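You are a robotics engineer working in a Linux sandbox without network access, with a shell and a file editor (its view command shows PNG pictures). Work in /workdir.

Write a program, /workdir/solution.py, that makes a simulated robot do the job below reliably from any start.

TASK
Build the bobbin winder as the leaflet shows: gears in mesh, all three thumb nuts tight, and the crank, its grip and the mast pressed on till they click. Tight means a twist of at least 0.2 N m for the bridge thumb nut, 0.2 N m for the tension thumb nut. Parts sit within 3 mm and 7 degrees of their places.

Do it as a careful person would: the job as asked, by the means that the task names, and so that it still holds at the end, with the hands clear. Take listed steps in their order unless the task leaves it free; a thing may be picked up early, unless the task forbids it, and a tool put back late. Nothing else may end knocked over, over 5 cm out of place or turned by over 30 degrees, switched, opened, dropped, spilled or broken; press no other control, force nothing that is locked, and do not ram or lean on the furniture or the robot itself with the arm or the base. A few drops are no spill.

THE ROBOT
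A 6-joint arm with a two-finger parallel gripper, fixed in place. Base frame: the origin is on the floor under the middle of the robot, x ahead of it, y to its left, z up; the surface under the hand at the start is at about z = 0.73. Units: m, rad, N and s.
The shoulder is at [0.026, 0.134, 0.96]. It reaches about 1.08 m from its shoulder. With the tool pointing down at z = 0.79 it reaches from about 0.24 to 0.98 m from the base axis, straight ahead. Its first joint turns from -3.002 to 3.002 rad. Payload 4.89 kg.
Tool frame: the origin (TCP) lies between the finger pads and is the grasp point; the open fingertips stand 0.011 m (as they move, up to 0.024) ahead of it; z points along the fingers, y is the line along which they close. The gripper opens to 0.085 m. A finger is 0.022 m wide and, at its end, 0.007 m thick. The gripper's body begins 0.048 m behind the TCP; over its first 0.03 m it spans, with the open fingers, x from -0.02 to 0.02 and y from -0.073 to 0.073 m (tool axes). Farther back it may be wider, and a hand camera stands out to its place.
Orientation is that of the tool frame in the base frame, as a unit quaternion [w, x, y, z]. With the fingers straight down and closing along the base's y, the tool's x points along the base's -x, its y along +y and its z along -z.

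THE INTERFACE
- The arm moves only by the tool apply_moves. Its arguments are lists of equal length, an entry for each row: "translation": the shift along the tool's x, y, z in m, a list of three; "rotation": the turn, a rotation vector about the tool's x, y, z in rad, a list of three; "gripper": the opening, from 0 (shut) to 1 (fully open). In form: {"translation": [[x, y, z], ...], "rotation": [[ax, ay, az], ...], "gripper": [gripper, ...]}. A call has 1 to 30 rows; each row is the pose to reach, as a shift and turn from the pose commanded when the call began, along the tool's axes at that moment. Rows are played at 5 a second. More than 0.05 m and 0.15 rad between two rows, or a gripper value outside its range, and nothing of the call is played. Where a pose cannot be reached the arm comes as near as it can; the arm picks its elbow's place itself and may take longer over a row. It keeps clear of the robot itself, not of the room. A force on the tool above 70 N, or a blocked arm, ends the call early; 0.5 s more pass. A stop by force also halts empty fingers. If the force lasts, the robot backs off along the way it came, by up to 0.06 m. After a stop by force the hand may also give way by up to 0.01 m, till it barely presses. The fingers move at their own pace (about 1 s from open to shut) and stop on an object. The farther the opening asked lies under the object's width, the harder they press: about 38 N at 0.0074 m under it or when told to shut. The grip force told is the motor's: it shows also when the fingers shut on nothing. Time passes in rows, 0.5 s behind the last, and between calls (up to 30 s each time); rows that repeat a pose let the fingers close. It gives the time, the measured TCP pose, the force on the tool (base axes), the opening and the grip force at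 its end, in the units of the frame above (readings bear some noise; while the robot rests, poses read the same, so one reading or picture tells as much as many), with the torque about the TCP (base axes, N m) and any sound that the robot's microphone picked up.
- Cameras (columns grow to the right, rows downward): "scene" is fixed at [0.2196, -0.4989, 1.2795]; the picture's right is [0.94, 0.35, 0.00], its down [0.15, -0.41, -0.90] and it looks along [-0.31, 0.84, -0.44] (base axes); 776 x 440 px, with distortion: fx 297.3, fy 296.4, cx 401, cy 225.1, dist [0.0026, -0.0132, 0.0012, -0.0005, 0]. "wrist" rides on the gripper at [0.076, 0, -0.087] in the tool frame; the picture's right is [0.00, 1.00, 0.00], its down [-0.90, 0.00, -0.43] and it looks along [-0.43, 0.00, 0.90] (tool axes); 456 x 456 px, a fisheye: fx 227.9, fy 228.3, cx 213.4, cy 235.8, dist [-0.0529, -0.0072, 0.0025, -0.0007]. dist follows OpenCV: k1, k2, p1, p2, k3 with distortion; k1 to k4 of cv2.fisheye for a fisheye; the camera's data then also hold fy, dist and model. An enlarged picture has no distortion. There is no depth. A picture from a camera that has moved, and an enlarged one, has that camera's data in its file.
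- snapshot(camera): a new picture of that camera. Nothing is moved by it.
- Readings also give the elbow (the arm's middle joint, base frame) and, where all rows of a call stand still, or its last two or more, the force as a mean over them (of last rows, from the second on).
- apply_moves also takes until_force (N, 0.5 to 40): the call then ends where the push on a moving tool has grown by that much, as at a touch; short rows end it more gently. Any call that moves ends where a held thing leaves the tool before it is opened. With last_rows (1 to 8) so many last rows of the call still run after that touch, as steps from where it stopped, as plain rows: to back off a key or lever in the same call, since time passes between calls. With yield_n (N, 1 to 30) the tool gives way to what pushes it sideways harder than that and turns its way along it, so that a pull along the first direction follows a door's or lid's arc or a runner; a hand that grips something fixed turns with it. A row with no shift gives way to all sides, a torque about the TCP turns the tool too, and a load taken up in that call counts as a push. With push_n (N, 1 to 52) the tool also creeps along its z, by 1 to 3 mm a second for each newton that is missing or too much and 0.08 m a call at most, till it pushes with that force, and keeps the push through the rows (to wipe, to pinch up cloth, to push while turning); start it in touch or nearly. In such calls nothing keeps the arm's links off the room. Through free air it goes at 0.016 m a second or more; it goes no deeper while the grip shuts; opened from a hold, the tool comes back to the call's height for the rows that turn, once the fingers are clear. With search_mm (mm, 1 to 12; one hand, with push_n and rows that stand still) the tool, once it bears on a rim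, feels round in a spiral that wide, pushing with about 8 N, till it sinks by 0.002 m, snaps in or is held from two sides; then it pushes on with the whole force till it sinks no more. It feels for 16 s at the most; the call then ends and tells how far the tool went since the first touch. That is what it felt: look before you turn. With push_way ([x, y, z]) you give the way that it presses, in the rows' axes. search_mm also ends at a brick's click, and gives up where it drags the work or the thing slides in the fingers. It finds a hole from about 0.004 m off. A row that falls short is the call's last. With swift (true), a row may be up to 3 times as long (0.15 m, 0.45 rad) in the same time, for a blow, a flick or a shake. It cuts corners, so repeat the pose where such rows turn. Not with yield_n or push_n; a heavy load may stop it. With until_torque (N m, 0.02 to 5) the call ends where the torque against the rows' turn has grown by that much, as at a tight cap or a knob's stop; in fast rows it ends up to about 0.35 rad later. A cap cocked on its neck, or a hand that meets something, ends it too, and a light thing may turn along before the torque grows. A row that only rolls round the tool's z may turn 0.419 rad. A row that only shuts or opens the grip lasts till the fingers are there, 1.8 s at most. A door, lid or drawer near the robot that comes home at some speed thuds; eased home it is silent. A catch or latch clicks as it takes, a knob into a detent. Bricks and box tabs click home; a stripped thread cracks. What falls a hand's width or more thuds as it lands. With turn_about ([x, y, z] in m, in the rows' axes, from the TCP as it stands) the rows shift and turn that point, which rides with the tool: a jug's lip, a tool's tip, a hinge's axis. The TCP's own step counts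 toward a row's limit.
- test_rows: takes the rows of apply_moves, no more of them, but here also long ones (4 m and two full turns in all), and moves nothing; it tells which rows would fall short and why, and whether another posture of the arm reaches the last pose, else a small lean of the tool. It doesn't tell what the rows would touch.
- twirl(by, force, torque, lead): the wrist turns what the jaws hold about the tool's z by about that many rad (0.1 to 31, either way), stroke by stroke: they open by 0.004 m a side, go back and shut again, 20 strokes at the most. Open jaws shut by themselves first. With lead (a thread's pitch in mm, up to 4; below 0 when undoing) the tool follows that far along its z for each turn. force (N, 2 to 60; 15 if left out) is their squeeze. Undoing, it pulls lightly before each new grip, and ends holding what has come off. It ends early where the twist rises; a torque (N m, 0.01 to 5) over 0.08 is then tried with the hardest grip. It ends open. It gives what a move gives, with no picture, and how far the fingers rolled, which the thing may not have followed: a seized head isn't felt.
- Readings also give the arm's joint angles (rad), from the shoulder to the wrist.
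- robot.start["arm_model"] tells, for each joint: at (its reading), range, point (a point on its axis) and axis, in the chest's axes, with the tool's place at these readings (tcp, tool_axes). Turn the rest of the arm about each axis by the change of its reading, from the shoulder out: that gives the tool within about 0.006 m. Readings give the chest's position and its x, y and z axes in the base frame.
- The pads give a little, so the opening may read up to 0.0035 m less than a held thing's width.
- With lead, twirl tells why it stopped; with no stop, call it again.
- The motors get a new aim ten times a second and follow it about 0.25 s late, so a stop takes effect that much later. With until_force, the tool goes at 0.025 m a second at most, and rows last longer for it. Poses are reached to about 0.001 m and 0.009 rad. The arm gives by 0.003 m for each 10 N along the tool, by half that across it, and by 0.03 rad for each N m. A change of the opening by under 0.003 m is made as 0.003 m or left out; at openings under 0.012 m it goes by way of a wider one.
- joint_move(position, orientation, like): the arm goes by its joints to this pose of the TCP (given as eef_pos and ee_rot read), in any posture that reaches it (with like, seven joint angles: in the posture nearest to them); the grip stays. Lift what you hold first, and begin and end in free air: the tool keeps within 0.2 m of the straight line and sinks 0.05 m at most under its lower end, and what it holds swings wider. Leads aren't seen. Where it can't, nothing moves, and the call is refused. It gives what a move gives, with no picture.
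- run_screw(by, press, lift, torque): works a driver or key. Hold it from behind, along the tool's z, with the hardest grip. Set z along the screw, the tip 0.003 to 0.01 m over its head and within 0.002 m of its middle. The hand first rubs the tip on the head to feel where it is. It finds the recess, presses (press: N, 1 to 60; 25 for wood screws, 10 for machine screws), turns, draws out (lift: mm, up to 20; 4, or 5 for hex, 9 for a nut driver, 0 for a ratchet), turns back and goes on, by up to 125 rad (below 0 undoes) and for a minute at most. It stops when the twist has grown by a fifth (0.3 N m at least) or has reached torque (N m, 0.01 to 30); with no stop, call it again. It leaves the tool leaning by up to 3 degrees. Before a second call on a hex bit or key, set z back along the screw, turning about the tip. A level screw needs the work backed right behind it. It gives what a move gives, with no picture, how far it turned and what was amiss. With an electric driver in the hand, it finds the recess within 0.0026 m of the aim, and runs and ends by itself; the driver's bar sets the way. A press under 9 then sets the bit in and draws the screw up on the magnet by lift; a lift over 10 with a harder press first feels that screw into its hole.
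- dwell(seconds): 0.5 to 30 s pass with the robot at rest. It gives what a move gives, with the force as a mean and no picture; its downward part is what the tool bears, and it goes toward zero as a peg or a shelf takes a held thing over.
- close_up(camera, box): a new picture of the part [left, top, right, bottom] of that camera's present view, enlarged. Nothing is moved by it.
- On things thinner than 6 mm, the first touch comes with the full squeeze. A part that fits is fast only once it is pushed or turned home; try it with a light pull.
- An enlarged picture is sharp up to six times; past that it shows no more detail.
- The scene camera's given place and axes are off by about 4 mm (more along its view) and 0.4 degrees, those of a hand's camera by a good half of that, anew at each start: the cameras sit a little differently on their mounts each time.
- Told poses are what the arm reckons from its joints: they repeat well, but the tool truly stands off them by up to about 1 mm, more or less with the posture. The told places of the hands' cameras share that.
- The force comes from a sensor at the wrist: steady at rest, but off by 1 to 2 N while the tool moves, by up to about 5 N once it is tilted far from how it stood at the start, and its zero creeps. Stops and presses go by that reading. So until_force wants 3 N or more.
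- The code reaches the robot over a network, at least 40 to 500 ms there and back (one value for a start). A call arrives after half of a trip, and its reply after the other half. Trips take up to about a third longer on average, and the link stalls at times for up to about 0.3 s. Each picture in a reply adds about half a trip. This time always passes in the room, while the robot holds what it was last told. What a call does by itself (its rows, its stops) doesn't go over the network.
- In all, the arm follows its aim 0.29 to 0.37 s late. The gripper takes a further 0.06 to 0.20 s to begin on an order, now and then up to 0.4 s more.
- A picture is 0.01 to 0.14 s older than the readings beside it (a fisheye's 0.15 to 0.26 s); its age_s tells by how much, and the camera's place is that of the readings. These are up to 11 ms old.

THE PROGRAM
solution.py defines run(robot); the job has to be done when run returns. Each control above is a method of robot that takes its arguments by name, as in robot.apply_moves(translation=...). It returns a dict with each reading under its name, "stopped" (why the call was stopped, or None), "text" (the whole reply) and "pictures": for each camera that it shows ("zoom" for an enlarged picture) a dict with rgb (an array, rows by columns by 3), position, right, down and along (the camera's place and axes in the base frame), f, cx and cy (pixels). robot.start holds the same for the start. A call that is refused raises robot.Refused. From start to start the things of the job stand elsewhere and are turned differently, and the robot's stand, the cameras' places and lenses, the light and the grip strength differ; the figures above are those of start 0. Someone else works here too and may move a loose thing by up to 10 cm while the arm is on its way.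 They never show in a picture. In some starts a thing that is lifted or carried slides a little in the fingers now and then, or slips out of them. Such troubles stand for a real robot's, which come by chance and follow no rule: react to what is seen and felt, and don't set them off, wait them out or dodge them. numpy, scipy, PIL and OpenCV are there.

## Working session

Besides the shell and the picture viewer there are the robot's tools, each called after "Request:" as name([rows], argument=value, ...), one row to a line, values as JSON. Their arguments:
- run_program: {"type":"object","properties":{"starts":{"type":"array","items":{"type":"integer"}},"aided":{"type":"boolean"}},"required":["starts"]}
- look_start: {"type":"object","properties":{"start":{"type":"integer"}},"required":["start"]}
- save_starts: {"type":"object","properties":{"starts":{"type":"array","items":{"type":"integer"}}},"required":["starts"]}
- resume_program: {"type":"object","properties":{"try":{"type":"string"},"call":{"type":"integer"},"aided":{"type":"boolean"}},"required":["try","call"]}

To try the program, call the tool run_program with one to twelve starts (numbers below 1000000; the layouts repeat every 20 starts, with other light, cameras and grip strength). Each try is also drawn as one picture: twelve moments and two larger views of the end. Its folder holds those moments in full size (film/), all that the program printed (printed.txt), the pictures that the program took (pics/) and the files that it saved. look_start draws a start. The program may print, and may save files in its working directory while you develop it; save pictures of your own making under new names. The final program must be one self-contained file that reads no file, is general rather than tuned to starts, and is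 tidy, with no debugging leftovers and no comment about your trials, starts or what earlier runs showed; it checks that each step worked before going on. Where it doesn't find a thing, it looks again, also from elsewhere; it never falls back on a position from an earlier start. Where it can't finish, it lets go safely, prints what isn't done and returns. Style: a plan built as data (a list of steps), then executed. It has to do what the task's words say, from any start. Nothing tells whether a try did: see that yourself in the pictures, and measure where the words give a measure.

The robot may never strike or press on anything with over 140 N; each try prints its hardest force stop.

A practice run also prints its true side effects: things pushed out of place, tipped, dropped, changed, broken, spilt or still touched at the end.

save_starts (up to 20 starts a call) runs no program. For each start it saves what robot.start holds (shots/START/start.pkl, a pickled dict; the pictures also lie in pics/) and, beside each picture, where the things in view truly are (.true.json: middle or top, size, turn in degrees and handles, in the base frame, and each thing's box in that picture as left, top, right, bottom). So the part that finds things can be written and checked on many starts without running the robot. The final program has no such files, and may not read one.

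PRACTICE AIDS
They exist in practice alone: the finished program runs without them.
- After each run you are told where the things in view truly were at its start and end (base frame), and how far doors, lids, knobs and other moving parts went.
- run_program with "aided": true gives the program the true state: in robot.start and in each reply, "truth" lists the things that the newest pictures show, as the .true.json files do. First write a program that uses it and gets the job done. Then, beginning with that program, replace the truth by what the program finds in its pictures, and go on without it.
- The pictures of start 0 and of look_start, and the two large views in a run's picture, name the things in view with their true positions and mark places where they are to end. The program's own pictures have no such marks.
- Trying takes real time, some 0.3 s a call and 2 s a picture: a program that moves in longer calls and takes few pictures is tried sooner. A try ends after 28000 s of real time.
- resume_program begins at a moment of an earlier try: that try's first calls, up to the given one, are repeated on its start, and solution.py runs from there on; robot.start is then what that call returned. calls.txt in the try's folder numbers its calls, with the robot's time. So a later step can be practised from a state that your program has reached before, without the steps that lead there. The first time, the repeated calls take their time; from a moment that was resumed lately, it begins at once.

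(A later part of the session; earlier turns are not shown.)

```bash
cd /workdir; sed -n 312,530p dev/build.py
```

```text
                if support(POST_SET, pose, [view], screens) > 0.35:
                    views.append(view)
                    poses.append(pose)
        if len(views) < 5:
            raise Trouble('the posts of the base cannot be made out')
        arm.mount_error, bench.base = calibrate(POST_SET, poses, views, PLATE_Z)

    # ------------------------------------------------------------------------- picking up

    def placements(self, step, hold):
        """The tool's poses that put a part, held so, in its place."""
        seat = self.seat(step)
        period = step.kind.period or GRID
        turns = np.arange(round(2 * np.pi / period)) * period
        return [(angle, seat @ upright((0, 0, 0), angle) @ hold.inverse()) for angle in turns]

    def best_placement(self, step, grasp, roll):
        best = np.inf, 0
        for angle, tool in sorted(self.placements(step, grasp.hold), key=lambda p: abs(wrist_roll(p[1]) - roll)):
            cost = 0.08 * abs(wrist_roll(tool) - roll)
            if cost < best[0] - 0.1 and self.bench.admits(tool):
                best = min(best, (cost + crowding(self.clearances(approach(tool, 0.02), grasp.gap)), angle))
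        return best

    def choose_grasp(self, part, step):
        best = Grasp(None, 0, 0, np.inf)
        for grasp in sorted(grasps(part, wrist_roll(self.arm.pose)), key=lambda grasp: grasp.cost):
            if grasp.cost >= best.cost - 0.3:
                break
            tool = part.pose @ grasp.hold.inverse()
            if self.bench.admits(tool, tool.shifted(0.1 * EZ - APPROACH * tool.axis)):
                grasp.cost += crowding(self.clearances(approach(tool), grasp.gap, part))
                grasp.cost += 2 * np.exp(-cdist(fingertips(tool, grasp.gap), self.mishaps) / 0.012).sum()
                if part.kind.period > np.pi and grasp.cost < best.cost:
                    grasp.cost += min(3.0, self.best_placement(step, grasp, wrist_roll(tool))[0])
                best = min(best, grasp, key=lambda grasp: grasp.cost)
        return best if best.hold else None

    def locate(self, part):
        """Looks at a loose part from above; gives that view, or None if the part is not there."""
        kind, arm = part.kind, self.arm
        self.stand_over(part.middle, 0.12 + 1.6 * part.radius, bearing(-arm.pose.R[:, 0]))
        top = arm.scan(part.middle, 0.025 + part.radius, 1)
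        screens = self.screens(part)
        pose = slide_search(kind.shape, part.pose, top, (EX, EY), 0.005, screens)[1]
        pose = refine(kind.shape, pose, [top], LEANING if pose.tilt > LEVEL else STANDING, screens)
        seen = [Part(kind, pose, likeness(kind, pose, [top], screens))]
        for toppled in (False, True):
            if max(other.score for other in seen) < SURE:
                seen += sightings(kind, top, self.bench, toppled, 2, screens)
        best = max(seen, key=lambda other: other.score)
        if best.score < LIKELY:
            return None
        part.pose = self.bench.settled(part, oriented(kind, best.pose, [top], screens), top.pose.p)
        return top

    def measure(self, part, top):
        """Adds a look from aside to the one from above; tells whether it bears the part out, unless it is hidden."""
        kind, screens = part.kind, self.screens(part)
        side = self.arm.look(part.middle, 0.012 + part.radius)
        views = [top, side]
        free = slide_search(kind.shape, part.pose, side, [unit(top.pose.p - part.middle)], 0.012, screens)[1]
        free = refine(kind.shape, free, views, LEANING, screens)
        fits = [(free, 0.0)]
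        level = self.bench.floor(part.middle) or BENCH_Z
        if min(np.sin(free.tilt), np.sin(part.pose.tilt)) < 0.25:
            stands = [upright((*start.p[:2], z), start.yaw) for start in (part.pose, free)
                      for z in {level, level + REST * MM * (kind.rests is not None)}]
            stands += [Pose((*part.middle[:2], level + kind.size[2] * MM), hand_axes(free.yaw))] * kind.headstand
            stands = [refine(kind.shape, start, views, STANDING, screens) for start in stands]
            way_up = max(stands, key=lambda pose: support(kind.shape, pose, [side], screens)).axis
            fits += [(pose, 0.08) for pose in stands if pose.axis @ way_up > 0]

        def best():
            poses = [(self.bench.settled(part, pose, top.pose.p), odds) for pose, odds in fits]
            return max(((likeness(kind, pose, views + [side], screens) + odds, pose) for pose, odds in poses),
                       key=lambda fit: fit[0])
        score, pose = best()
        if pose.tilt > LEVEL or likeness(kind, pose, [side], screens) < FAIR:
            fits += [(refine(kind.shape, start, views, LEANING, screens, reaches=(3, 1.5, 0.8, 0.5)), -0.02)
                     for start in alternatives(part, top, side, screens)]
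            score, pose = best()
        part.score, part.pose = score, pose
        aside = support(kind.shape, pose, [side], screens) * colouring(kind, pose, views, screens)
        if score > SURE:
            return aside > LIKELY or hidden([part.middle], side.pose.p, screens)[0]
        return min(score, aside) > LIKELY and self.bench.has_room(kind.shape, pose)

    def way_out(self, part):
        """The slide that gives the fingers most room beside a part, without driving it into anything."""
        hull = part.pose.at(part.kind.shape.hull)
        flanks = np.c_[hull, 0 * hull[:, 0]][hull[:, 2] > hull[:, 2].min() + 3 * MM]
        gap = (part.kind.hold[3] + 10) * MM
        tools = [Pose(part.middle + tip_reach(gap) * EZ, hand_axes(part.pose.yaw + yaw))
                 for yaw in ([0] if part.kind.period > np.pi else np.arange(6) * np.pi / 6)]
        least = np.minimum(self.bench.clearances(flanks, part), 4 * MM) - MM
        best = np.inf, None
        for angle in np.arange(16) * np.pi / 8:
            for length in np.arange(0.008, 0.06, 0.008):
                way = length * heading(angle)
                if (self.bench.clearances(flanks + (*way, 0), part) < least).any() or not self.bench.floor(part.middle + 2 * way):
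                    break
                cost = min(np.exp(-self.clearances([tool.shifted(way)], gap, part) / (4 * MM)).sum() for tool in tools)
                best = min(best, (cost + 10 * length, way), key=lambda option: option[0])
        return best[1]

    def drag(self, part):
        """Slides a part that the fingers cannot get at into the open, with their shut tips on top of it."""
        arm, way = self.arm, self.way_out(part)
        heights = part.pose.at(part.kind.shape.hull)[:, 2]
        posture = Posture(np.r_[part.middle[:2], heights.max() + tip_reach(0) + 0.008], -EZ)
        tools = [posture.tool(roll) for roll in np.arange(-2.5, 2.6, 0.5)] if way is not None else []
        costs = [crowding(self.clearances([tool.shifted(s * way - 0.008 * EZ) for s in (0, 0.5, 1)], 0, part))
                 if self.bench.admits(tool, tool.shifted(way)) else np.inf for tool in tools]
        if min(costs, default=np.inf) < np.inf:
            tool = tools[np.argmin(costs)]
            self.travel(tool, 0)
            arm.grip(0)
            if arm.feel(tool, -(np.ptp(heights) + 0.006) * EZ, 0.002, 4):
                arm.push([arm.pose.shifted(way * share) for share in np.clip(np.linspace(-0.3, 1, 24), 0, 1)], 12)
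                part.pose = part.pose.shifted((arm.pose.p - tool.p) * (1, 1, 0))
            arm.move(arm.pose.shifted(0.03 * EZ))

    def close_in(self, part, step):
        """Settles on a grasp, with the hand over it; None if the part is not borne out or cannot be got at."""
        top = self.locate(part)
        for _ in range(3 if top else 0):
            grasp, before = self.choose_grasp(part, step), part.pose
            if grasp:
                tool = part.pose @ grasp.hold.inverse()
                self.travel(tool.shifted(-tool.axis * standoff(part.kind)), grasp.gap)
            else:
                self.stand_beside(part)
            if not self.measure(part, top):
                break
            if apart(before, part.pose) < 0.005:
                if grasp:
                    return grasp
                self.drag(part)
                break
        part.doubts += 1 if top else 2
        return None

    def pick(self, part, grasp):
        arm, kind = self.arm, part.kind
        tool = part.pose @ grasp.hold.inverse()
        way = tool.axis * standoff(kind)
        touched = arm.feel(tool.shifted(-way), way, 0.004, 6)
        unladen = arm.reply['ft_force'][2]
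        if touched or not arm.clasp(grasp.width):
            self.mishaps = np.vstack([self.mishaps, fingertips(tool, grasp.gap)])
            arm.grip(grasp.gap)
            raise Trouble(f'the fingers did not get hold of the {kind.name}')
        self.bench.loose.remove(part)
        if kind.rests and abs(part.pose.p[2] - TRAY_Z - REST * MM) < MM:
            self.bench.rests.append((kind.rests, part.pose))
        self.held = Part(kind, arm.pose.inverse() @ part.pose)
        self.sight_held(lifted=False)
        arm.move(arm.pose.shifted(0.004 * EZ), arm.pose.shifted(0.016 * EZ), rest=0)
        if unladen - arm.reply['ft_force'][2] > HEAVIEST:
            arm.move(tool)
            self.release(grasp.gap)
            self.bench.refuted.append(part)
            raise Trouble(f'what was taken for the {kind.name} is too heavy')

    def sight_held(self, lifted=True):
        """Measures how the part sits in the fingers; once lifted, it may have slid down or turned there."""
        arm, kind = self.arm, self.held.kind
        part = Part(kind, arm.pose @ self.held.pose)
        view = arm.look(part.middle, part.radius + 0.008)
        screens = [(finger_screen(arm.gap), arm.pose)]
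        x, y, _ = arm.pose.R.T
        turns = np.arange(-2, 3) * min(kind.outline_period / 5, 0.04) if kind.period else [0]

        def fit(ways, span, tips, slack):
            pinch = Pose(part.pose.at(np.array([kind.hold[0], 0, kind.hold[1]]) * MM))
            starts = [pinch @ Pose(R=turn(y * tip)) @ pinch.inverse() @ part.pose @ upright((0, 0, 0), a)
                      for tip in tips for a in turns]
            pose = max((slide_search(kind.shape, start, view, ways, span, screens) for start in starts),
                       key=lambda found: found[0])[1]
            pose = refine(kind.shape, pose, [view], slack, screens, reaches=(0.8, 0.5, 0.4), axes=arm.pose.R)
            return support(kind.shape, pose, [view], screens), pose
        score, pose = fit((x, y), 0.0007 if lifted else 0.002, [0], GRIPPED)
        if lifted and score < 0.8 * self.held.score:
            score, pose = max((score + 0.05, pose), fit((EZ, y), 0.008, np.arange(-3, 4) * 0.05, SLID),
                              key=lambda found: found[0])
        self.held = Part(kind, arm.pose.inverse() @ pose, score)

    def free_place(self, rest, gap):
        """A new pose nearby, with room round it, in which the held part can be put down; rest: how, on a floor at 0."""
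        arm, bench, held = self.arm, self.bench, self.held
        hull = rest.at(held.kind.shape.hull[::3]) * (1, 1, 0)
        plan = np.vstack([hull + 0.011 * ring * heading(a) for ring in (1, 2) for a in np.arange(6) * np.pi / 3])
        rim = cv2.convexHull(plan[:, :2].astype(np.float32))[::2, 0]
        cloud = np.vstack([plan + z * EZ for z in (0.004, 0.012)])
        square = Pose((0, 0, rest.at(held.kind.shape.hull)[:, 2].max() + tip_reach(gap)), STRAIGHT_DOWN)
        shunned = np.vstack([self.mishaps, arm.pose.at(held.middle)])[:, :2]
        spots = [bench.front.at((x, y, 0)) for x in np.arange(0.06, 0.4, 0.02) for y in np.arange(-0.56, 0.57, 0.02)]
        for spot in sorted(spots, key=lambda spot: np.linalg.norm(spot - arm.pose.p) + 2 * max(0, np.hypot(*spot[:2]) - 0.75)):
            spot[2] = bench.floor(spot) or np.inf
            if (spot[2] > TRAY_Z or bench.clearances(np.array([(*spot + 0.004 * EZ, 0)])).min() < 3.5 * MM
                    or cdist([spot[:2]], shunned).min() < 0.05):
                continue
            options = []
            for yaw in np.arange(12) * np.pi / 6:
                place = upright(spot, bench.frame.yaw + yaw)
                tool = place @ rest @ held.pose.inverse()
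                if (bench.admits(tool, tool.shifted(0.1 * EZ - APPROACH * tool.axis), (place @ square).shifted(0.1 * EZ))
                        and bench.clearances(np.c_[place.at(cloud), 0 * cloud[:, 0]]).min() > 3.5 * MM
                        and all(bench.floor(place.at((*corner, 0))) == spot[2] for corner in rim)):
                    room = self.clearances(approach(tool.shifted(4 * MM * EZ)) + [tool.shifted(0.03 * EZ)], gap)
                    cost = crowding(room) + crowding(self.clearances([(place @ square).shifted(0.006 * EZ)], gap))
                    options.append((cost + 0.1 * abs(wrist_roll(tool) - wrist_roll(arm.pose)), yaw, place @ rest))
            if options and min(options)[0] < 1.6:
                return min(options)[2]
        raise Trouble(f'there is no free spot for the {held.kind.name}')

    def set_down(self):
        """Puts the held part on a free spot nearby, as upright as the hand's hold allows."""
```

```bash
cd /workdir; cat dev/debug.py dev/fitlib.py dev/lg.sh dev/ov.py dev/ed.py dev/dry.py; df -h /workdir /tmp | cat
```

```text
# ============================================================================= development aids (not in the final program)
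import os, sys, traceback, time, pickle
np.set_printoptions(precision=2, suppress=True, linewidth=200)
_S = dict(n=0, tag='survey', truth=[], b=None)
def log(*a):
    _S['f'].write(' '.join(str(x) for x in a) + '\n'); _S['f'].flush()
_print = print
def print(*a): log('SAID', *a); _S['said'] = _S.get('said', 0) + 1; _S['said'] < 5 and _print(*a)
def _p(pose): return f'{pose.p/MM} yaw {np.degrees(pose.yaw):.1f} tilt {np.degrees(pose.tilt):.1f}'
def _overlay(name, view, bodies, screens=()):
    im = cv2.resize(view.image.clip(0, 255).astype('u1'), None, fx=1, fy=1)
    for shape, pose in bodies:
        for q in Trace(view, shape, pose, screens).pixels: im[int(q[1] + .5), int(q[0] + .5)] = (255, 0, 255)
    _S['n'] += 1
    fn = f"o{_S['n']:03d}_{_S['tag'].replace(' ', '_')}_{name}.png"
    cv2.imwrite(fn, im[..., ::-1]); return fn[:4]
def _name(shape):
    for n, v in globals().items():
        if n.isupper() and (v is shape or getattr(v, 'shape', None) is shape): return n
    return shape.blocks / MM
_refine = refine
def refine(shape, pose, views, slack, screens=(), *a, **k):
    out = _refine(shape, pose, views, slack, screens, *a, **k)
    who = sys._getframe(1).f_code.co_name
    if who not in ('sightings', 'calibrate', 'find_base'):
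        fns = [_overlay(who, v, [(shape, out)], screens) for v in views]
        ax = k.get('axes', np.eye(3))
        with open('fits.pkl', 'ab') as f:
            pickle.dump(dict(who=who, tag=_S['tag'], fn=fns[0], shape=_name(shape), start=(pose.p, pose.R), out=(out.p, out.R), axes=ax, slack=slack,
                             views=[(v.image.clip(0, 255).round().astype('u1'), v.lens, v.pose.p, v.pose.R) for v in views],
                             screens=[(_name(sh), w.p, w.R) for sh, w in screens]), f)
        log(f'  {who} {fns[0]} d', (out.p - pose.p) @ ax / MM, 'rot', np.degrees(turn_vector(out.R @ pose.R.T) @ ax),
            'sup', [round(support(shape, out, [v], screens), 2) for v in views], f'z {out.p[2]/MM:.1f}')
    return out
def _wrap(cls, name, after=None, before=None):
    f = getattr(cls, name)
    def g(self, *a, **k):
        if before: before(self, *a, **k)
        r = f(self, *a, **k)
        if after: after(self, r, *a, **k)
        return r
    setattr(cls, name, g)
import io, base64
def _globals(): return {id(v): n for n, v in globals().items() if isinstance(v, (type, Kind, Shape)) and not n.startswith('_') and getattr(v, '__module__', None) == Pose.__module__}
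def _freeze(o):
    names = _globals(); f = io.BytesIO(); p = pickle.Pickler(f)
    p.persistent_id = lambda v: 'robot' if isinstance(v, _Spy) else ('step', PLAN.index(v)) if isinstance(v, Step) and v in PLAN else names.get(id(v))
    p.dump(o); return f.getvalue()
def _thaw(data, robot):
    u = pickle.Unpickler(io.BytesIO(data))
    u.persistent_load = lambda n: robot if n == 'robot' else PLAN[n[1]] if isinstance(n, tuple) else globals()[n]
    return u.load()
def _bare(r): return {k: ({c: {a: b for a, b in p.items() if a != 'rgb'} for c, p in v.items()} if k == 'pictures' else v) for k, v in r.items()}
def _snap(self, step):
    self.__dict__.pop('survey', None)
    self.arm.reply = _bare(self.arm.reply)
    open(f'state_{self.arm.robot.n}.pkl', 'wb').write(_freeze(self))
def _tag(self, step, *a): _snap(self, step); _S['tag'] = step.name; log(f'== {step.name} #{self.arm.robot.n} t={self.arm.reply["clock"]} real {time.time()-_S["t0"]:.0f}')
_wrap(Builder, 'mount', before=_tag)
_wrap(Builder, 'calibrate', lambda s, r: log('mount', s.arm.mount_error.p / MM, turn_vector(s.arm.mount_error.R) * 1e3, 'base', _p(s.bench.base)))
_wrap(Builder, 'find_base', lambda s, r: log('rough base', _p(s.bench.base)))
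_wrap(Builder, 'insert', lambda s, r, step, a: log(f'  left {r/MM:.2f} side', ((s.arm.pose @ s.held.pose).p - s.seat(step).p)[:2] / MM))
_wrap(Builder, 'height', lambda s, r, step: log(f'  height {r/MM:.2f} yaw {np.degrees(s.bench.mounted[step.name].pose.yaw):.1f}'))
_wrap(Builder, 'measure', lambda s, r, part, *a: log(f'  measured {r} {_p(part.pose)} sc {part.score:.2f}'))
_wrap(Builder, 'sight_host', lambda s, r, step: log(f'  host {_p(s.bench.mounted[step.host].pose)}'))
_wrap(Builder, 'sight_held', lambda s, r, **k: log(f'  held', s.held.pose.p / MM, f'tilt {180-np.degrees(s.held.pose.tilt):.1f} yaw {np.degrees(s.held.pose.yaw):.1f} sc {s.held.score:.2f}'))
_wrap(Builder, 'choose_grasp', lambda s, g, part, step: log(f'  NO GRASP {_p(part.pose)}') if g is None else log(f'  grasp {_p(part.pose)} sc {part.score:.2f} cost {g.cost:.2f} gap {g.gap/MM:.0f} pitch {180-np.degrees(g.hold.tilt):.0f} roll {wrist_roll(part.pose @ g.hold.inverse()):.2f}', g.hold.p / MM))
_wrap(Builder, 'locate', lambda s, r, part: r or log(f'  NOT LOCATED {_p(part.pose)}'))
_wrap(Builder, 'drag', lambda s, r, part: log(f'  DRAGGED {_p(part.pose)}'))
_wrap(Builder, 'set_down', before=lambda s, *a: log('  set down'))
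def _stock(b, r, tops, wanted):
    for t in tops: _overlay('stock', t, [p.body for p in b.loose])
    log(f'stock [{len(b.loose)}/{len(wanted)}]', '; '.join(f'{p.kind.name} {p.score:.2f}' + (f'^{np.degrees(p.pose.tilt):.0f}' if p.pose.tilt > 0.1 else '') for p in b.loose if p.score < 0.45 or p.pose.tilt > 0.1))
_wrap(Bench, 'take_stock', _stock)
class _Spy:
    def __init__(s, robot): s.r = robot; s.start = robot.start; s.Refused = robot.Refused; s.n = 0
    def __getattr__(s, name):
        def call(**k):
            r = getattr(s.r, name)(**k); s.n += 1
            with open('replies.pkl', 'ab') as f: pickle.dump((s.n, name, k, _bare(r)), f)
            if name not in ('close_up', 'snapshot'):
                extra = [l for l in r['text'].split('\n') if l.split(':')[0] not in ('clock', 'eef_pos', 'ee_rot', 'ft_force', 'ft_torque', 'finger_gap', 'grasp_force', 'joint angles', 'elbow', 'chest position', 'chest axes', 'mean force') and l.strip() and 'joints allow' not in l and not l.startswith('stopped in row')]
                opts = {a: b for a, b in k.items() if a not in ('translation', 'rotation', 'gripper')}
                still = 'translation' in k and np.abs(k['translation']).max() < 1e-4
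                if extra or (opts and opts != {'until_force': 6}) or r['stopped'] or still or np.abs(r['ft_force']).max() > 4:
                    log(f'    #{s.n}', name.replace('apply_moves', ''), ' '.join(f'{a}={b}' for a, b in opts.items()), f"t {r['clock']} z {r['eef_pos'][2]/MM:.1f} gap {r['finger_gap']/MM:.1f} gf {r['grasp_force']} F", np.array(r['ft_force']), 'Tz', r['ft_torque'][2], 'STOP:' if r['stopped'] else '', (r['stopped'] or '').replace('the force on the tool changed by as much as was asked', 'touch').split('; the commanded')[0], '|'.join(extra))
            return r
        return call
_run = run
def run(robot):
    _S['f'] = open('log.txt', 'w'); _S['t0'] = time.time()
    try:
        spy = _Spy(robot)
        if '_RESUME' in globals():
            b = _thaw(base64.b64decode(_RESUME[1]), spy); spy.n = _RESUME[0]; b.arm.__dict__.setdefault('sounds', []); b.arm.__dict__.setdefault('holds', 0.0)
            if '_experiment' in globals(): _experiment(b)
            else: b.survey = lambda: None; w = b.wanted; b.survey = lambda: setattr(b, 'wanted', w); b.execute([s for s in PLAN if s.name not in b.bench.mounted][:globals().get('_COUNT', 99)])
        else:
            _run(spy)
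    except Exception:
        log(traceback.format_exc()); print(traceback.format_exc()[-120:])
    log('end', f'real {time.time()-_S["t0"]:.0f}')
"""offline access to fits.pkl"""
import runpy, pickle, glob, numpy as np, cv2, sys, subprocess
src = ''.join(open(f'/workdir/dev/{n}.py').read() for n in 'vision parts find bench arm build'.split())
exec(compile(src, 'sol', 'exec'), globals())
np.set_printoptions(precision=2, suppress=True, linewidth=200)
def mkview(im, lens, p, R):
    v = View.__new__(View); v.image = im.astype(np.float32); v.lens = lens; v.pose = Pose(p, R); v.size = np.array(im.shape[1::-1]); return v
def mkshape(n):
    if isinstance(n, str):
        g = globals()[n]; return getattr(g, 'shape', g)
    return Shape(blocks=n)
def fits(run, want=lambda d: True, most=9999):
    out = []
    with open(glob.glob(f'/workdir/runs/{run}*/fits.pkl')[0], 'rb') as f:
        while True:
            try: d = pickle.load(f)
            except EOFError: return out
            if len(out) >= most: return out
            if not want(d): continue
            d['views'] = [mkview(*v) for v in d['views']]
            d['name'] = d['shape']; d['shape'] = mkshape(d['shape'])
            d['screens'] = [(mkshape(n), Pose(p, R)) for n, p, R in d['screens']]
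            d['start'], d['out'] = Pose(*d['start']), Pose(*d['out'])
            out.append(d)
def draw(view, bodies, screens=(), k=2):
    im = cv2.resize(view.image.clip(0, 255).astype('u1'), None, fx=k, fy=k, interpolation=cv2.INTER_CUBIC)
    for shape, pose in bodies:
        for q in Trace(view, shape, pose, screens).pixels:
            cv2.circle(im, (int((q[0] + .5) * k), int((q[1] + .5) * k)), 1, (255, 0, 255), -1)
    return im[..., ::-1]
def mont(ims, n, path='/workdir/tmp/a.png', width=1700):
    h, w = ims[0].shape[:2]; ims = [cv2.resize(i, (w, h)) for i in ims]
    while len(ims) % n: ims.append(ims[0] * 0)
    m = np.vstack([np.hstack(ims[i:i + n]) for i in range(0, len(ims), n)])
    f = min(1, width / m.shape[1], 1500 / m.shape[0]); cv2.imwrite(path, cv2.resize(m, None, fx=f, fy=f, interpolation=cv2.INTER_AREA))
def tune(make, params, cases, slack=(2,2,0.01,0.01,0.01,50), span=1.2, rounds=2, only=None):
    """cases: [pose, views, screens]; coordinate search on sharp support"""
    slack = np.array(slack) * MM
    def score(params, keep=False):
        shape = make(**params); tot = []
        for c in cases:
            p = refine(shape, c[0], c[1], slack, c[2], reaches=(1.0, 0.5) if keep else (0.5,))
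            if keep: c[0] = p
            tot.append(support(shape, p, c[1], c[2], within=0.15 * MM))
        return tot
    print('start', np.array(score(params, True)))
    for r in range(rounds):
        for k in only or params:
            ds = np.linspace(-span, span, 7) / (1 + 2 * r)
            ss = [np.mean(score({**params, k: params[k] + d})) for d in ds]
            params[k] = round(params[k] + ds[int(np.argmax(ss))], 2)
        print(params, np.array(score(params, True)))
    return params
import io, json
def state(run, n):
    u = pickle.Unpickler(open(glob.glob(f'/workdir/runs/{run}*/state_{n}.pkl')[0], 'rb'))
    u.persistent_load = lambda n: None if n == 'robot' else PLAN[n[1]] if isinstance(n, tuple) else globals()[n]
    b = u.load()
    for s, _ in b.bench.bodies(): s.__dict__.setdefault('rounding', 0)
    return b
def load(f):
    pic = json.load(open(f[:-3] + 'json')); pic['rgb'] = cv2.imread(f)[..., ::-1]; return pic
def pic(run, n): return load(glob.glob(f'/workdir/runs/{run}*/pics/{n:03d}_*.png')[0])
def bodyname(b, i):
    s, p = b.bench.bodies()[i]
    for n, v in globals().items():
        if n.isupper() and (v is s or getattr(v, 'shape', None) is s): return n
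    return f'body{i}'
def replies(run):
    out = {}
    with open(glob.glob(f'/workdir/runs/{run}*/replies.pkl')[0], 'rb') as f:
        while True:
            try: n, name, k, r = pickle.load(f); out[n] = (name, k, r)
            except EOFError: return out
def rpose(r):
    w, x, y, z = r['ee_rot']; return Pose(r['eef_pos'], Rotation.from_quat([x, y, z, w]).as_matrix())
def overview(run):
    f = [f for f in sorted(glob.glob(f'/workdir/runs/{run}*/pics/*wrist.png')) if '000_' not in f][0]; p = load(f); yaw = np.pi/4
    mk = lambda bal: TopView([View(p, told_pose(p), bal)], heading(yaw) * 0.636 + TRAY_Z * EZ, 0.7, 0.0025, yaw - np.pi / 2)
    return mk(white_balance(mk(np.ones(3))))
def scans(run, b):
    R = replies(run); out = []; n = 1
    while n + 8 in R:
        if all(R[n+i][0] == 'close_up' for i in range(9)):
            vs = [View(p, told_pose(p) @ b.arm.mount_error, b.arm.balance) for p in (pic(run, n+i) for i in range(9))]
            c = vs[4].pose; L = vs[4].lens; ray = c.R @ np.r_[(vs[4].size/2 - (L['cx'], L['cy'])) / L['f'], 1]; centre = c.p + ray * (PLATE_Z - c.p[2]) / ray[2]
            out.append((n, TopView(vs, centre, 0.24, 0.08/150, bearing(-(c @ CAMERA_MOUNT.inverse()).R[:, 0])))); n += 8
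        n += 1
    return out
import functools
@functools.lru_cache(None)
def _zooms(run):
    R = replies(run); return dict(zip([n for n in R if R[n][0] == 'close_up'], sorted(glob.glob(f'/workdir/runs/{run}*/pics/*_zoom.png'), key=lambda f: int(f.split('/')[-1].split('_')[0]))))
def pic(run, n): return load(_zooms(run)[n])
def stock_tops(run, b):
    """top views rebuilt from the stock overlays: (call, file, top)"""
    R = replies(run); out = []; n = 1
    fs = sorted(glob.glob(f'/workdir/runs/{run}*/o*_stock.png'), key=lambda f: int(f.split('/')[-1][1:].split('_')[0]))
    while n + 8 in R:
        if all(R[n+i][0] == 'close_up' for i in range(9)):
            out.append((n, fs[len(out)], [R[n+i][2]['pictures']['zoom'] for i in range(9)])); n += 8
        n += 1
    def top(f, ps):
        vs = [View(dict(p, rgb=np.zeros((456, 456, 3), 'u1')), told_pose(p) @ b.arm.mount_error) for p in ps]
        c = vs[4].pose; L = vs[4].lens; ray = c.R @ np.r_[(vs[4].size/2 - (L['cx'], L['cy'])) / L['f'], 1]; centre = c.p + ray * (PLATE_Z - c.p[2]) / ray[2]
        t = TopView(vs, centre, 0.24, 0.08/150, bearing(-(c @ CAMERA_MOUNT.inverse()).R[:, 0]))
        im = cv2.imread(f); m = ((im == (255, 0, 255)).all(2)).astype('u1')
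        t.image = cv2.inpaint(im, m, 2, cv2.INPAINT_TELEA)[..., ::-1].astype(np.float32); return t
    return [(n, f, partial(top, f, ps)) for n, f, ps in out]
#!/bin/bash
# dev/lg.sh run [from-regex] [width] : compact log (V=1 shows the fits)
grep -v "^    [A-Za-z~^]\|^  File" /workdir/runs/$1*/log.txt | sed -n "/${2:-.}/,\$p" | { [ -n "$V" ] && cat || grep -v " sup \["; } | sed 's/  */ /g; s/\[ /[/g; s/ \]/]/g; s/until_force=8 yield_n=2/feel/; s/stopped in row [0-9]*: //; s/|stopped: the twist.*//; s/the twist at the wrist rose to the torque asked for/TWIST/; s/by=31 force=15 torque=0.3 lead=1.0//' | cut -c1-${3:-210}
"""dev/ov.py RUN n n n ... : montage of overlay pictures"""
exec(open('/workdir/dev/fitlib.py').read())
fs = [glob.glob(f'/workdir/runs/{sys.argv[1]}*/o{int(n):03d}_*.png')[0] for n in sys.argv[2:]]
mont([cv2.resize(cv2.imread(f), (456, 456)) for f in fs], min(4, len(fs)))
def sub(f, a, b):
    f = '/workdir/dev/' + f; s = open(f).read(); assert s.count(a) == 1, (f, a, s.count(a)); open(f, 'w').write(s.replace(a, b))
def swap(f, start, end, new):
    f = '/workdir/dev/' + f; s = open(f).read(); assert s.count(start) == 1, (start, s.count(start))
    i = s.index(start); j = s.index(end, i) if end else len(s); open(f, 'w').write(s[:i] + new + s[j:])
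"""dry run of the planning for every step, from a surveyed state"""
exec(open('/workdir/dev/fitlib.py').read())
import time
def dry(run):
    n = min(int(f.split('_')[-1][:-4]) for f in glob.glob(f'/workdir/runs/{run}*/state_*.pkl'))
    b = state(run, n); out = []
    for step in PLAN:
        parts = [p for p in b.bench.loose if p.kind is step.kind]
        if parts:
            part = max(parts, key=lambda p: p.score); t = time.time()
            b.mishaps = np.zeros((0, 3)); part.pose = b.bench.settled(part, part.pose, part.pose.p + 0.2 * EZ)
            g = b.choose_grasp(part, step); b.bench.loose.remove(part)
            if g is None: out.append(f'{step.name}:NONE')
            else:
                square = part.pose.tilt < LEVEL and g.hold.tilt > np.pi - LEVEL
                c, a = b.best_placement(step, g, 0) if square else (0, 0)
                if g.cost > 2.5 or c > 2.5 or not square: out.append(f'{step.name}:{g.cost:.1f}/{c:.1f}/p{180 - np.degrees(g.hold.tilt):.0f}/{time.time()-t:.0f}s')
        else: out.append(f'{step.name}:missing')
        b.bench.mounted[step.name] = Part(step.kind, b.bench.base.inverse() @ b.seat(step))
    print(run, '  '.join(out), flush=True)
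for run in sys.argv[1:]: dry(run)
Filesystem      Size  Used Avail Use% Mounted on
/dev/vda        252G  9.6G   72G  12% /
/dev/vda        252G  9.6G   72G  12% /
```

```bash
cd /workdir; cat dev/vision.py
```

```text
from dataclasses import dataclass
from functools import cache, cached_property, partial
from itertools import product

import cv2
import numpy as np
from scipy.spatial.distance import cdist
from scipy.spatial.transform import Rotation

MM = 0.001
EX, EY, EZ = np.eye(3)


# ----------------------------------------------------------------------------- geometry

def unit(v):
    v = np.asarray(v, float)
    return v / np.maximum(np.linalg.norm(v, axis=-1, keepdims=True), 1e-12)


def turn(vector):
    return Rotation.from_rotvec(vector).as_matrix()


def turn_vector(matrix):
    return Rotation.from_matrix(matrix).as_rotvec()


def wrap(angle, period=2 * np.pi):
    return (angle + period / 2) % period - period / 2


def heading(angle):
    return np.array([np.cos(angle), np.sin(angle), 0.0])


def bearing(v):
    return float(np.arctan2(v[1], v[0]))


def swing(a, b):
    """The smallest turn that takes direction a to direction b."""
    axis = np.cross(a, b)
    return turn(unit(axis) * np.arctan2(np.linalg.norm(axis), np.dot(a, b)))


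class Pose:
    """A rigid frame: origin p and axes R (columns)."""

    def __init__(self, p=(0, 0, 0), R=None):
        self.p = np.array(p, float)
        self.R = np.eye(3) if R is None else np.array(R, float)

    def __matmul__(self, other):
        return Pose(self.p + self.R @ other.p, self.R @ other.R)

    def inverse(self):
        return Pose(-self.R.T @ self.p, self.R.T)

    def at(self, points):
        return np.asarray(points, float) @ self.R.T + self.p

    def local(self, points):
        return (np.asarray(points, float) - self.p) @ self.R

    def shifted(self, by):
        return Pose(self.p + by, self.R)

    @property
    def axis(self):
        return self.R[:, 2]

    @property
    def yaw(self):
        return bearing(self.R[:, 0])

    @property
    def tilt(self):
        return float(np.arccos(np.clip(self.R[2, 2], -1, 1)))


def upright(p, yaw=0.0):
    return Pose(p, turn(EZ * yaw))


# ----------------------------------------------------------------------------- pictures

EDGE_CONTRAST = 3.0     # grey levels per pixel at which an edge counts half


def told_pose(picture):
    axes = np.column_stack([picture['right'], picture['down'], picture['along']])
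    return Pose(picture['position'], Rotation.from_matrix(axes).as_matrix())


def to_pixels(lens, points):
    """Pixels of points given in the camera's frame."""
    x, y, z = points[..., 0], points[..., 1], points[..., 2]
    if lens.get('model') == 'fisheye':
        r = np.maximum(np.hypot(x, y), 1e-9)
        a = np.arctan2(r, z)
        k = lens['dist']
        scale = a * (1 + a ** 2 * (k[0] + a ** 2 * (k[1] + a ** 2 * (k[2] + a ** 2 * k[3])))) / r
        scale = np.where(a < 1.3, scale, 1e3)
    else:
        scale = 1 / np.maximum(z, 1e-6)
    return np.stack([lens['cx'] + lens['f'] * x * scale,
                     lens['cy'] + lens.get('fy', lens['f']) * y * scale], -1)


class View:
    """A picture and the place of its camera."""

    def __init__(self, picture, pose, balance=(1, 1, 1)):
        self.lens = {k: v for k, v in picture.items() if k != 'rgb'}
        self.pose = pose
        glare = np.clip((picture['rgb'].min(2, keepdims=True) - 225.0) / 25, 0, 1)
        image = np.minimum(picture['rgb'] * (glare + (1 - glare) * np.array(balance)), 255)
        self.image = cv2.GaussianBlur(image.astype(np.float32), (0, 0), 0.8)
        self.size = np.array(self.image.shape[1::-1])

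    def pixels(self, points):
        return to_pixels(self.lens, self.pose.local(points))

    def margin(self, pixels):
        return np.minimum(pixels, self.size - 1 - pixels).min(-1)

    def sample(self, pixels):
        flat = pixels.reshape(-1, pixels.shape[-2], 2).astype(np.float32)
        out = cv2.remap(self.image, flat, None, cv2.INTER_LINEAR, borderMode=cv2.BORDER_REPLICATE)
        return out.reshape(pixels.shape[:-1] + (3,))

    def colours(self, points):
        return self.sample(self.pixels(points))

    @cached_property
    def grains(self):
        return {}

    def grain(self, pixels):
        """The edges' directions, as doubled angles, at a coarseness of so many pixels."""
        pixels = max(1, round(pixels))
        if pixels not in self.grains:
            image = cv2.GaussianBlur(self.image, (0, 0), 0.6 * pixels)
            gx, gy = (cv2.Sobel(image, -1, *way) * (pixels / 8) for way in ((1, 0), (0, 1)))
            xx, yy, xy = (gx * gx).mean(2), (gy * gy).mean(2), (gx * gy).mean(2)
            self.grains[pixels] = np.dstack([xx - yy, 2 * xy]) / (xx + yy + (1.5 * EDGE_CONTRAST) ** 2)[..., None]
        return self.grains[pixels]


class TopView(View):
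    """Pictures from one camera place, joined as a camera looking straight down would see them."""

    def __init__(self, views, centre, half, step, yaw=0.0):
        count = int(2 * half / step)
        self.pose = Pose(views[0].pose.p, turn(EZ * yaw) @ np.diag([1.0, -1.0, -1.0]))
        x, y, depth = self.pose.local(centre)
        self.lens = dict(f=depth / step, cx=count / 2 - x / step, cy=count / 2 - y / step)
        self.size = np.array([count, count])
        ground = self.place(np.dstack(np.meshgrid(np.arange(count), np.arange(count))), centre[2])
        total, weights = 0, 0
        for view in views:
            pixels = view.pixels(ground)
            weight = (np.clip(view.margin(pixels), 0, 25) + 1e-4)[..., None]
            total, weights = total + weight * view.sample(pixels), weights + weight
        self.image = (total / weights).astype(np.float32)
        self.covered = weights[..., 0] > 0.5
        self.step = step

    def margin(self, pixels):
        columns, rows = np.moveaxis(np.clip(pixels, 0, self.size - 1).astype(int), -1, 0)
        return np.where(self.covered[rows, columns], super().margin(pixels), -1)

    def standing_out(self, window):
        """The pixels that differ from the median colour of a window (m) round them."""
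        shrink = window / 31 / self.step
        small = cv2.resize(self.image, None, fx=1 / shrink, fy=1 / shrink, interpolation=cv2.INTER_AREA)
        usual = cv2.resize(cv2.medianBlur(small.astype(np.uint8), 31), tuple(self.size)).astype(np.float32)
        change = np.log(self.image + 20) - np.log(usual + 20)
        return self.covered & ((np.abs(change.mean(2)) > 0.17) | (change.std(2) > 0.065))

    def place(self, pixels, z):
        """The points at height z that these pixels show."""
        depth = self.pose.p[2] - z
        flat = (np.asarray(pixels) - (self.lens['cx'], self.lens['cy'])) * depth / self.lens['f']
        return self.pose.at(np.concatenate([flat, np.full(flat.shape[:-1] + (1,), depth)], -1))


@dataclass(frozen=True)
class Colour:
    """Ranges of hue (degrees), saturation and brightness (0 to 1)."""
    hue: tuple = (0, 360)
    saturation: tuple = (0, 1)
    brightness: tuple = (0, 1)

    def mask(self, rgb):
        hsv = cv2.cvtColor(np.atleast_2d(rgb).reshape(-1, 1, 3).astype(np.float32) / 255, cv2.COLOR_RGB2HSV)
        hue, saturation, brightness = hsv.reshape(-1, 3).T
        inside = (((hue - self.hue[0]) % 360 <= self.hue[1] - self.hue[0])
                  & (saturation >= self.saturation[0]) & (saturation <= self.saturation[1])
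                  & (brightness >= self.brightness[0]) & (brightness <= self.brightness[1] + 1e-3))
        return inside.reshape(rgb.shape[:-1])

    def masks(self, rgb):
        return [self.mask(rgb)]


class Either:
    """Any of several colours; the first is the usual one."""

    def __init__(self, *colours):
        self.colours = colours

    def mask(self, rgb):
        return np.any([colour.mask(rgb) for colour in self.colours], 0)

    def masks(self, rgb):
        return [self.colours[0].mask(rgb), self.mask(rgb)]


# ----------------------------------------------------------------------------- shapes

def circle(radius, z, centre=(0, 0), count=None):
    """Points and tangents of a level circle; sizes in mm, result in m."""
    count = count or int(np.clip(radius * 6, 24, 90))
    a = np.arange(count) * 2 * np.pi / count
    points = np.c_[centre[0] + radius * np.cos(a), centre[1] + radius * np.sin(a), np.full(count, z)]
    return points * MM, np.c_[-np.sin(a), np.cos(a), 0 * a]


def segment(a, b, step=1.5):
    a, b = np.array(a, float), np.array(b, float)
    count = max(1, int(np.linalg.norm(b - a) / step))
    s = (np.arange(count) + 0.5) / count
    return (a + np.outer(s, b - a)) * MM, np.tile(unit(b - a), (count, 1))


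def rectangle(x0, x1, half_width, z, step=1.5):
    corners = [(x0, -half_width, z), (x1, -half_width, z), (x1, half_width, z), (x0, half_width, z)]
    return [segment(corners[i], corners[(i + 1) % 4], step) for i in range(4)]


def teeth(count, height):
    """The edges of a module 2 gear with a tooth along x."""
    flank = [(count - 2.6, 1.4), (count - 0.3, 1.25), (count + 1.8, 0.55)]
    tooth = [(r, -w) for r, w in flank] + flank[::-1]
    corners = [turn(EZ * 2 * np.pi * i / count) @ (r, w, 0) for i in range(count) for r, w in tooth]
    return ([segment(corners[i - 1] + z * EZ, corners[i] + z * EZ, 2.0) for i in range(len(corners)) for z in (0, height)]
            + [segment(tip, tip + height * EZ, 3.0) for tip in corners[2::6] + corners[3::6]])


def turned(*profile, centre=(0, 0)):
    """The cones between the (radius, z) corners of a turned profile."""
    return [(*centre, *a, *b) for a, b in zip(profile, profile[1:]) if b[1] > a[1]]


class Shape:
    """The edges that a thing shows, and the solids that hide some of them (sizes in mm).

    edges: (points, tangents) pairs; cones: (x, y, r0, z0, r1, z1) whose outlines show and which
    hide what lies behind them; drums: the same without an outline; blocks: (low, high) corners,
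    whose outlines show if a rounding of their edges is given.
    """

    def __init__(self, edges=(), cones=(), drums=(), blocks=(), rounding=0.0):
        self.rounding = rounding * MM
        self.points, self.tangents = (np.vstack([np.zeros((0, 3))] + [e[i] for e in edges]) for i in (0, 1))
        self.cones = np.array(cones, float).reshape(-1, 6) * MM
        self.solids = np.vstack([self.cones, np.array(drums, float).reshape(-1, 6) * MM])
        self.blocks = np.array(blocks, float).reshape(-1, 2, 3) * MM

    def outline(self, eye):
        """The edge points, with tangents, that an eye at this place (shape's frame) sees."""
        lines = [(self.points, self.tangents), *self.cone_outlines(eye), *self.block_outlines(eye)]
        points, tangents = (np.vstack([line[i] for line in lines]) for i in (0, 1))
        seen = ~self.hides(points, eye, 0.25 * MM + 0.3 * self.rounding)
        return points[seen], tangents[seen]

    def cone_outlines(self, eye):
        for x, y, r0, z0, r1, z1 in self.cones:
            off = eye[:2] - (x, y)
            ratio = (r0 + (r1 - r0) * (eye[2] - z0) / (z1 - z0)) / max(np.hypot(*off), 1e-9)
            for side in (-1, 1) if abs(ratio) < 0.9 else ():
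                way = heading(bearing(off) + side * np.arccos(ratio))
                yield segment((way * r0 + (x, y, z0)) / MM, (way * r1 + (x, y, z1)) / MM)
        for lower, upper in zip(self.cones, self.cones[1:]):
            if (lower[4:] == upper[2:4]).all():
                points, tangents = circle(*upper[2:4] / MM, upper[:2] / MM)
                rays = eye - points
                below, above = ((rays * np.cross(tangents, EZ)).sum(1) - rays[:, 2] * (r1 - r0) / (z1 - z0)
                                for _, _, r0, z0, r1, z1 in (lower, upper))
                yield points[below * above < 0], tangents[below * above < 0]

    def block_outlines(self, eye):
        for low, high in self.blocks if self.rounding else ():
            half = (high - low) / 2 - self.rounding
            for along, u, v in ((EX, EY, EZ), (EY, EZ, EX), (EZ, EX, EY)):
                for a, b in ((u, v), (v, -u), (-u, -v), (-v, u)):
                    middle = (low + high) / 2 + half * (a + b)
                    ray = eye - middle
                    if (ray @ a) * (ray @ b) < 0:
                        middle = middle + self.rounding * unit(abs(ray @ b) * a + abs(ray @ a) * b)
                        yield segment((middle - half * along) / MM, (middle + half * along) / MM)

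    def hides(self, points, eye, inset=0.25 * MM):
        """Whether the solids lie between these points and the eye."""
        rays = eye - points
        rays = np.where(np.abs(rays) < 1e-9, 1e-9, rays)
        behind = np.zeros(len(points), bool)
        for x, y, r0, z0, r1, z1 in self.solids:
            ends = np.sort((np.array([z0 + inset, z1 - inset]) - points[:, 2:]) / rays[:, 2:], 1).clip(0, 1)
            off = points[:, :2] - (x, y)
            near = -(off * rays[:, :2]).sum(1) / (rays[:, :2] ** 2).sum(1)
            for t in (ends[:, 0], ends[:, 1], np.clip(near, ends[:, 0], ends[:, 1])):
                radius = r0 + (r1 - r0) * (points[:, 2] + t * rays[:, 2] - z0) / (z1 - z0)
                inside = np.hypot(*(off + t[:, None] * rays[:, :2]).T) < radius - inset
                behind |= inside & (ends[:, 1] > ends[:, 0])
        for low, high in self.blocks:
            a, b = (low + inset - points) / rays, (high - inset - points) / rays
            behind |= np.minimum(a, b).max(1).clip(0, 1) < np.maximum(a, b).min(1).clip(0, 1)
        return behind

    def distance(self, points):
        """How far these points are from the solids; below 0 inside."""
        gaps = [np.abs(points - (low + high) / 2) - (high - low) / 2 for low, high in self.blocks]
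        for x, y, r0, z0, r1, z1 in self.solids:
            outside = np.hypot(points[:, 0] - x, points[:, 1] - y) - np.interp(points[:, 2], (z0, z1), (r0, r1))
            gaps.append(np.c_[outside, np.abs(points[:, 2] - (z0 + z1) / 2) - (z1 - z0) / 2])
        return np.min([np.linalg.norm(g.clip(0), axis=1) + g.max(1).clip(None, 0) for g in gaps], 0)

    @cached_property
    def bounds(self):
        return self.hull.min(0), self.hull.max(0)

    @cached_property
    def hull(self):
        """Points along the rims and edges of the solids."""
        lines = [circle(r, z, (x, y), int(np.clip(r * 1.5, 8, 40)))
                 for x, y, r0, z0, r1, z1 in self.solids / MM for r, z in ((r0, z0), (r1, z1))]
        for (x0, y0, z0), (x1, y1, z1) in self.blocks / MM:
            corners = [(x0, y0), (x1, y0), (x1, y1), (x0, y1)]
            lines += [segment((*corners[i - 1], z), (*corners[i], z), 4) for i in range(4) for z in (z0, z1)]
        return np.vstack([line[0] for line in lines])

    @cached_property
    def surface(self):
        """The hull, with points all over the sides of the turned solids."""
        return np.vstack([self.hull] + [circle(r0 + s * (r1 - r0), z0 + s * (z1 - z0), (x, y), 48)[0]
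                                        for x, y, r0, z0, r1, z1 in self.solids / MM
                                        for s in np.linspace(0, 1, 2 + int(z1 - z0))])


# ----------------------------------------------------------------------------- fitting shapes to pictures

def hidden(points, eye, screens):
    """Whether any of the screens (shape, pose) lies between these points and the eye."""
    behind = np.zeros(len(points), bool)
    for shape, pose in screens:
        behind |= shape.hides(pose.local(points), pose.local(eye))
    return behind


class Trace:
    """A shape's visible edge points in one view, thinned where they crowd, with their normals in the picture."""

    def __init__(self, view, shape, pose, screens=()):
        local, tangents = shape.outline(pose.local(view.pose.p))
        world = pose.at(local)
        pixels = view.pixels(world)
        along = view.pixels(world + 0.1 * MM * tangents @ pose.R.T) - pixels
        depth = view.pose.local(world)[:, 2]
        keep = (view.margin(pixels) > 3) & (np.linalg.norm(along, axis=1) > 0.03 * MM * view.lens['f'] / depth)
        keep = np.flatnonzero(keep & ~hidden(world, view.pose.p, screens))
        self.scale = view.lens['f'] / (np.median(depth[keep]) if len(keep) else 1.0)
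        cells = np.round(pixels[keep] / (0.7 * MM * self.scale)) @ (1, 1e5)
        keep = keep[np.sort(np.unique(cells, return_index=True)[1])]
        self.view, self.local, self.pixels = view, local[keep], pixels[keep]
        self.along = unit(along[keep])
        self.normal = self.along[:, ::-1] * (1, -1)

    def match(self, reach):
        """Finds the picture's edge next to each point; gives its offset (m) and strength."""
        half = int(max(3, np.ceil(reach * self.scale))) + 2
        steps = np.arange(-half, half + 1.0)
        strip = self.pixels[:, None] + steps[None, :, None] * self.normal[:, None]
        before, here, after = (self.view.sample(strip + s * self.along[:, None]) for s in (-1.5, 0, 1.5))
        colours = (before + here + after) / 3
        askew = np.linalg.norm(after - before, axis=2)[:, 2:-2] / (3 * np.sqrt(3))
        slope = np.linalg.norm(colours[:, 2:] - colours[:, :-2], axis=2) / (2 * np.sqrt(3))
        left, mid, right = slope[:, :-2], slope[:, 1:-1], slope[:, 2:]
        strength = ((mid >= left) & (mid > right)) * mid ** 2 / (mid ** 2 + (2 * askew) ** 2 + EDGE_CONTRAST ** 2)
        merit = strength * mid ** 0.3 * np.exp(-(steps[2:-2] / (half - 1)) ** 2)
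        rows, best = np.arange(len(merit)), merit.argmax(1)
        left, mid, right = left[rows, best], mid[rows, best], right[rows, best]
        offset = steps[2:-2][best] + np.clip(0.5 * (right - left) / np.maximum(2 * mid - left - right, 1e-6), -1, 1)
        self.found = self.pixels + offset[:, None] * self.normal
        self.strength = strength[rows, best]
        return offset / self.scale, self.strength

    def linearise(self, pose):
        """Residuals (m), the points, and each residual's gradient by its point's place."""
        world = pose.at(self.local)
        pixels = self.view.pixels(world)
        residual = ((self.found - pixels) * self.normal).sum(1) / self.scale
        moved = self.view.pixels(world[:, None] + 1e-5 * np.eye(3)) - pixels[:, None]
        return residual, world, (moved * self.normal[:, None]).sum(2) / (1e-5 * self.scale)


def robust_weight(residual, width):
    return np.clip(1 - (residual / width) ** 2, 0, None) ** 2


def support(shape, pose, views, screens=(), within=0.3 * MM):
    """The share of the shape's visible edges that the pictures bear out, with weight on its worst side."""
    shares = []
    for view in views:
        trace = Trace(view, shape, pose, screens)
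        if len(trace.local) > 8:
            width = max(within, 0.9 / trace.scale)
            offset, strength = trace.match(2 * width)
            borne = strength * robust_weight(offset, 2 * width)
            outward = trace.normal * np.sign(((trace.pixels - trace.pixels.mean(0)) * trace.normal).sum(1))[:, None]
            sides = [outward @ heading(a)[:2] > 0.6 for a in np.arange(8) * np.pi / 4]
            worst = min([borne[side].mean() for side in sides if side.sum() > 3], default=0)
            shares.append((0.65 * borne.mean() + 0.35 * worst) * min(1, len(borne) / 25))
    return float(np.mean(shares)) if shares else 0.0


def slide_search(shape, pose, view, ways, span, screens=()):
    """Shifts a shape along the ways, within span, to where its edges best meet the picture's.

    Gives how well they meet there, and the pose.
    """
    trace = Trace(view, shape, pose, screens)
    if len(trace.local) < 10:
        return 0.0, pose
    step = max(0.35 * MM, 1 / trace.scale, span / 40)
    ticks = np.arange(-span, span + step / 2, step)
    shifts = np.stack(np.meshgrid(*[ticks] * len(ways)), -1).reshape(-1, len(ways)) @ np.array(ways)
    every = max(1, len(trace.local) // 110)
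    world, n = pose.at(trace.local[::every]), trace.normal[::every]
    pixels = view.pixels(world[None] + shifts[:, None]).astype(np.float32)
    seen = cv2.remap(view.grain(step * trace.scale), pixels, None, cv2.INTER_LINEAR)
    score = (seen[..., 0] * (n[:, 0] ** 2 - n[:, 1] ** 2) + seen[..., 1] * 2 * n[:, 0] * n[:, 1]).mean(1)
    return score.max(), pose.shifted(shifts[score.argmax()])


def refine(shape, pose, views, slack, screens=(), reaches=(1.5, 1.0, 0.6, 0.4), axes=np.eye(3)):
    """Fits a shape's pose to the pictures' edges.

    slack: how far the pose may be off, as three shifts (m) along the axes and three turns (rad) about them.
    """
    start, frame = pose, np.kron(np.eye(2), axes)
    stiffness = frame @ np.diag((0.3 * MM / np.maximum(slack, 1e-7)) ** 2) @ frame.T
    for reach in reaches:
        traces = [t for t in (Trace(v, shape, pose, screens) for v in views) if len(t.local)]
        for trace in traces:
            trace.match(reach * MM)
        for _ in range(4):
            normal = stiffness.copy()
            pull = -stiffness @ np.r_[pose.p - start.p, turn_vector(pose.R @ start.R.T)]
            for trace in traces:
                residual, world, gradient = trace.linearise(pose)
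                rows = np.c_[gradient, np.cross(world - pose.p, gradient)]
                weight = trace.strength * robust_weight(residual, max(reach * MM, 2 / trace.scale))
                normal += rows.T @ (rows * weight[:, None])
                pull += rows.T @ (weight * residual)
            step = np.linalg.solve(normal, pull)
            pose = Pose(pose.p + step[:3], turn(step[3:]) @ pose.R)
    return pose


def calibrate(shape, poses, views, level):
    """Finds how the camera sits askew, from a level shape as it was fitted in each of several views.

    Gives the turn and shift that the views' places lack, and the shape's true pose.
    """
    traces = [Trace(view, shape, pose) for view, pose in zip(views, poses)]
    for trace in traces:
        trace.match(0.5 * MM)
    pose, error, told = upright((*poses[0].p[:2], level), poses[0].yaw), Pose(), [view.pose for view in views]
    for width in (20, 20, 5, 2, 1, 0.7, 0.7):
        normal = np.diag([0.05] * 3 + [0.02] * 3 + [0.0] * 3)
        pull = -normal @ np.r_[error.p, turn_vector(error.R), 0, 0, 0]
        for trace in traces:
            camera = trace.view.pose
            residual, world, gradient = trace.linearise(pose)
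            rows = np.c_[-gradient @ camera.R, -np.cross(world - camera.p, gradient) @ camera.R,
                         gradient[:, :2], np.cross(world - pose.p, gradient)[:, 2]]
            weight = trace.strength * robust_weight(residual, width * MM)
            normal += rows.T @ (rows * weight[:, None])
            pull += rows.T @ (weight * residual)
        step = np.linalg.solve(normal, pull)
        error = error @ Pose(step[:3], turn(step[3:6]))
        pose = upright(pose.p + (*step[6:8], 0), pose.yaw + step[8])
        for view, camera in zip(views, told):
            view.pose = camera @ error
    return error, pose
```

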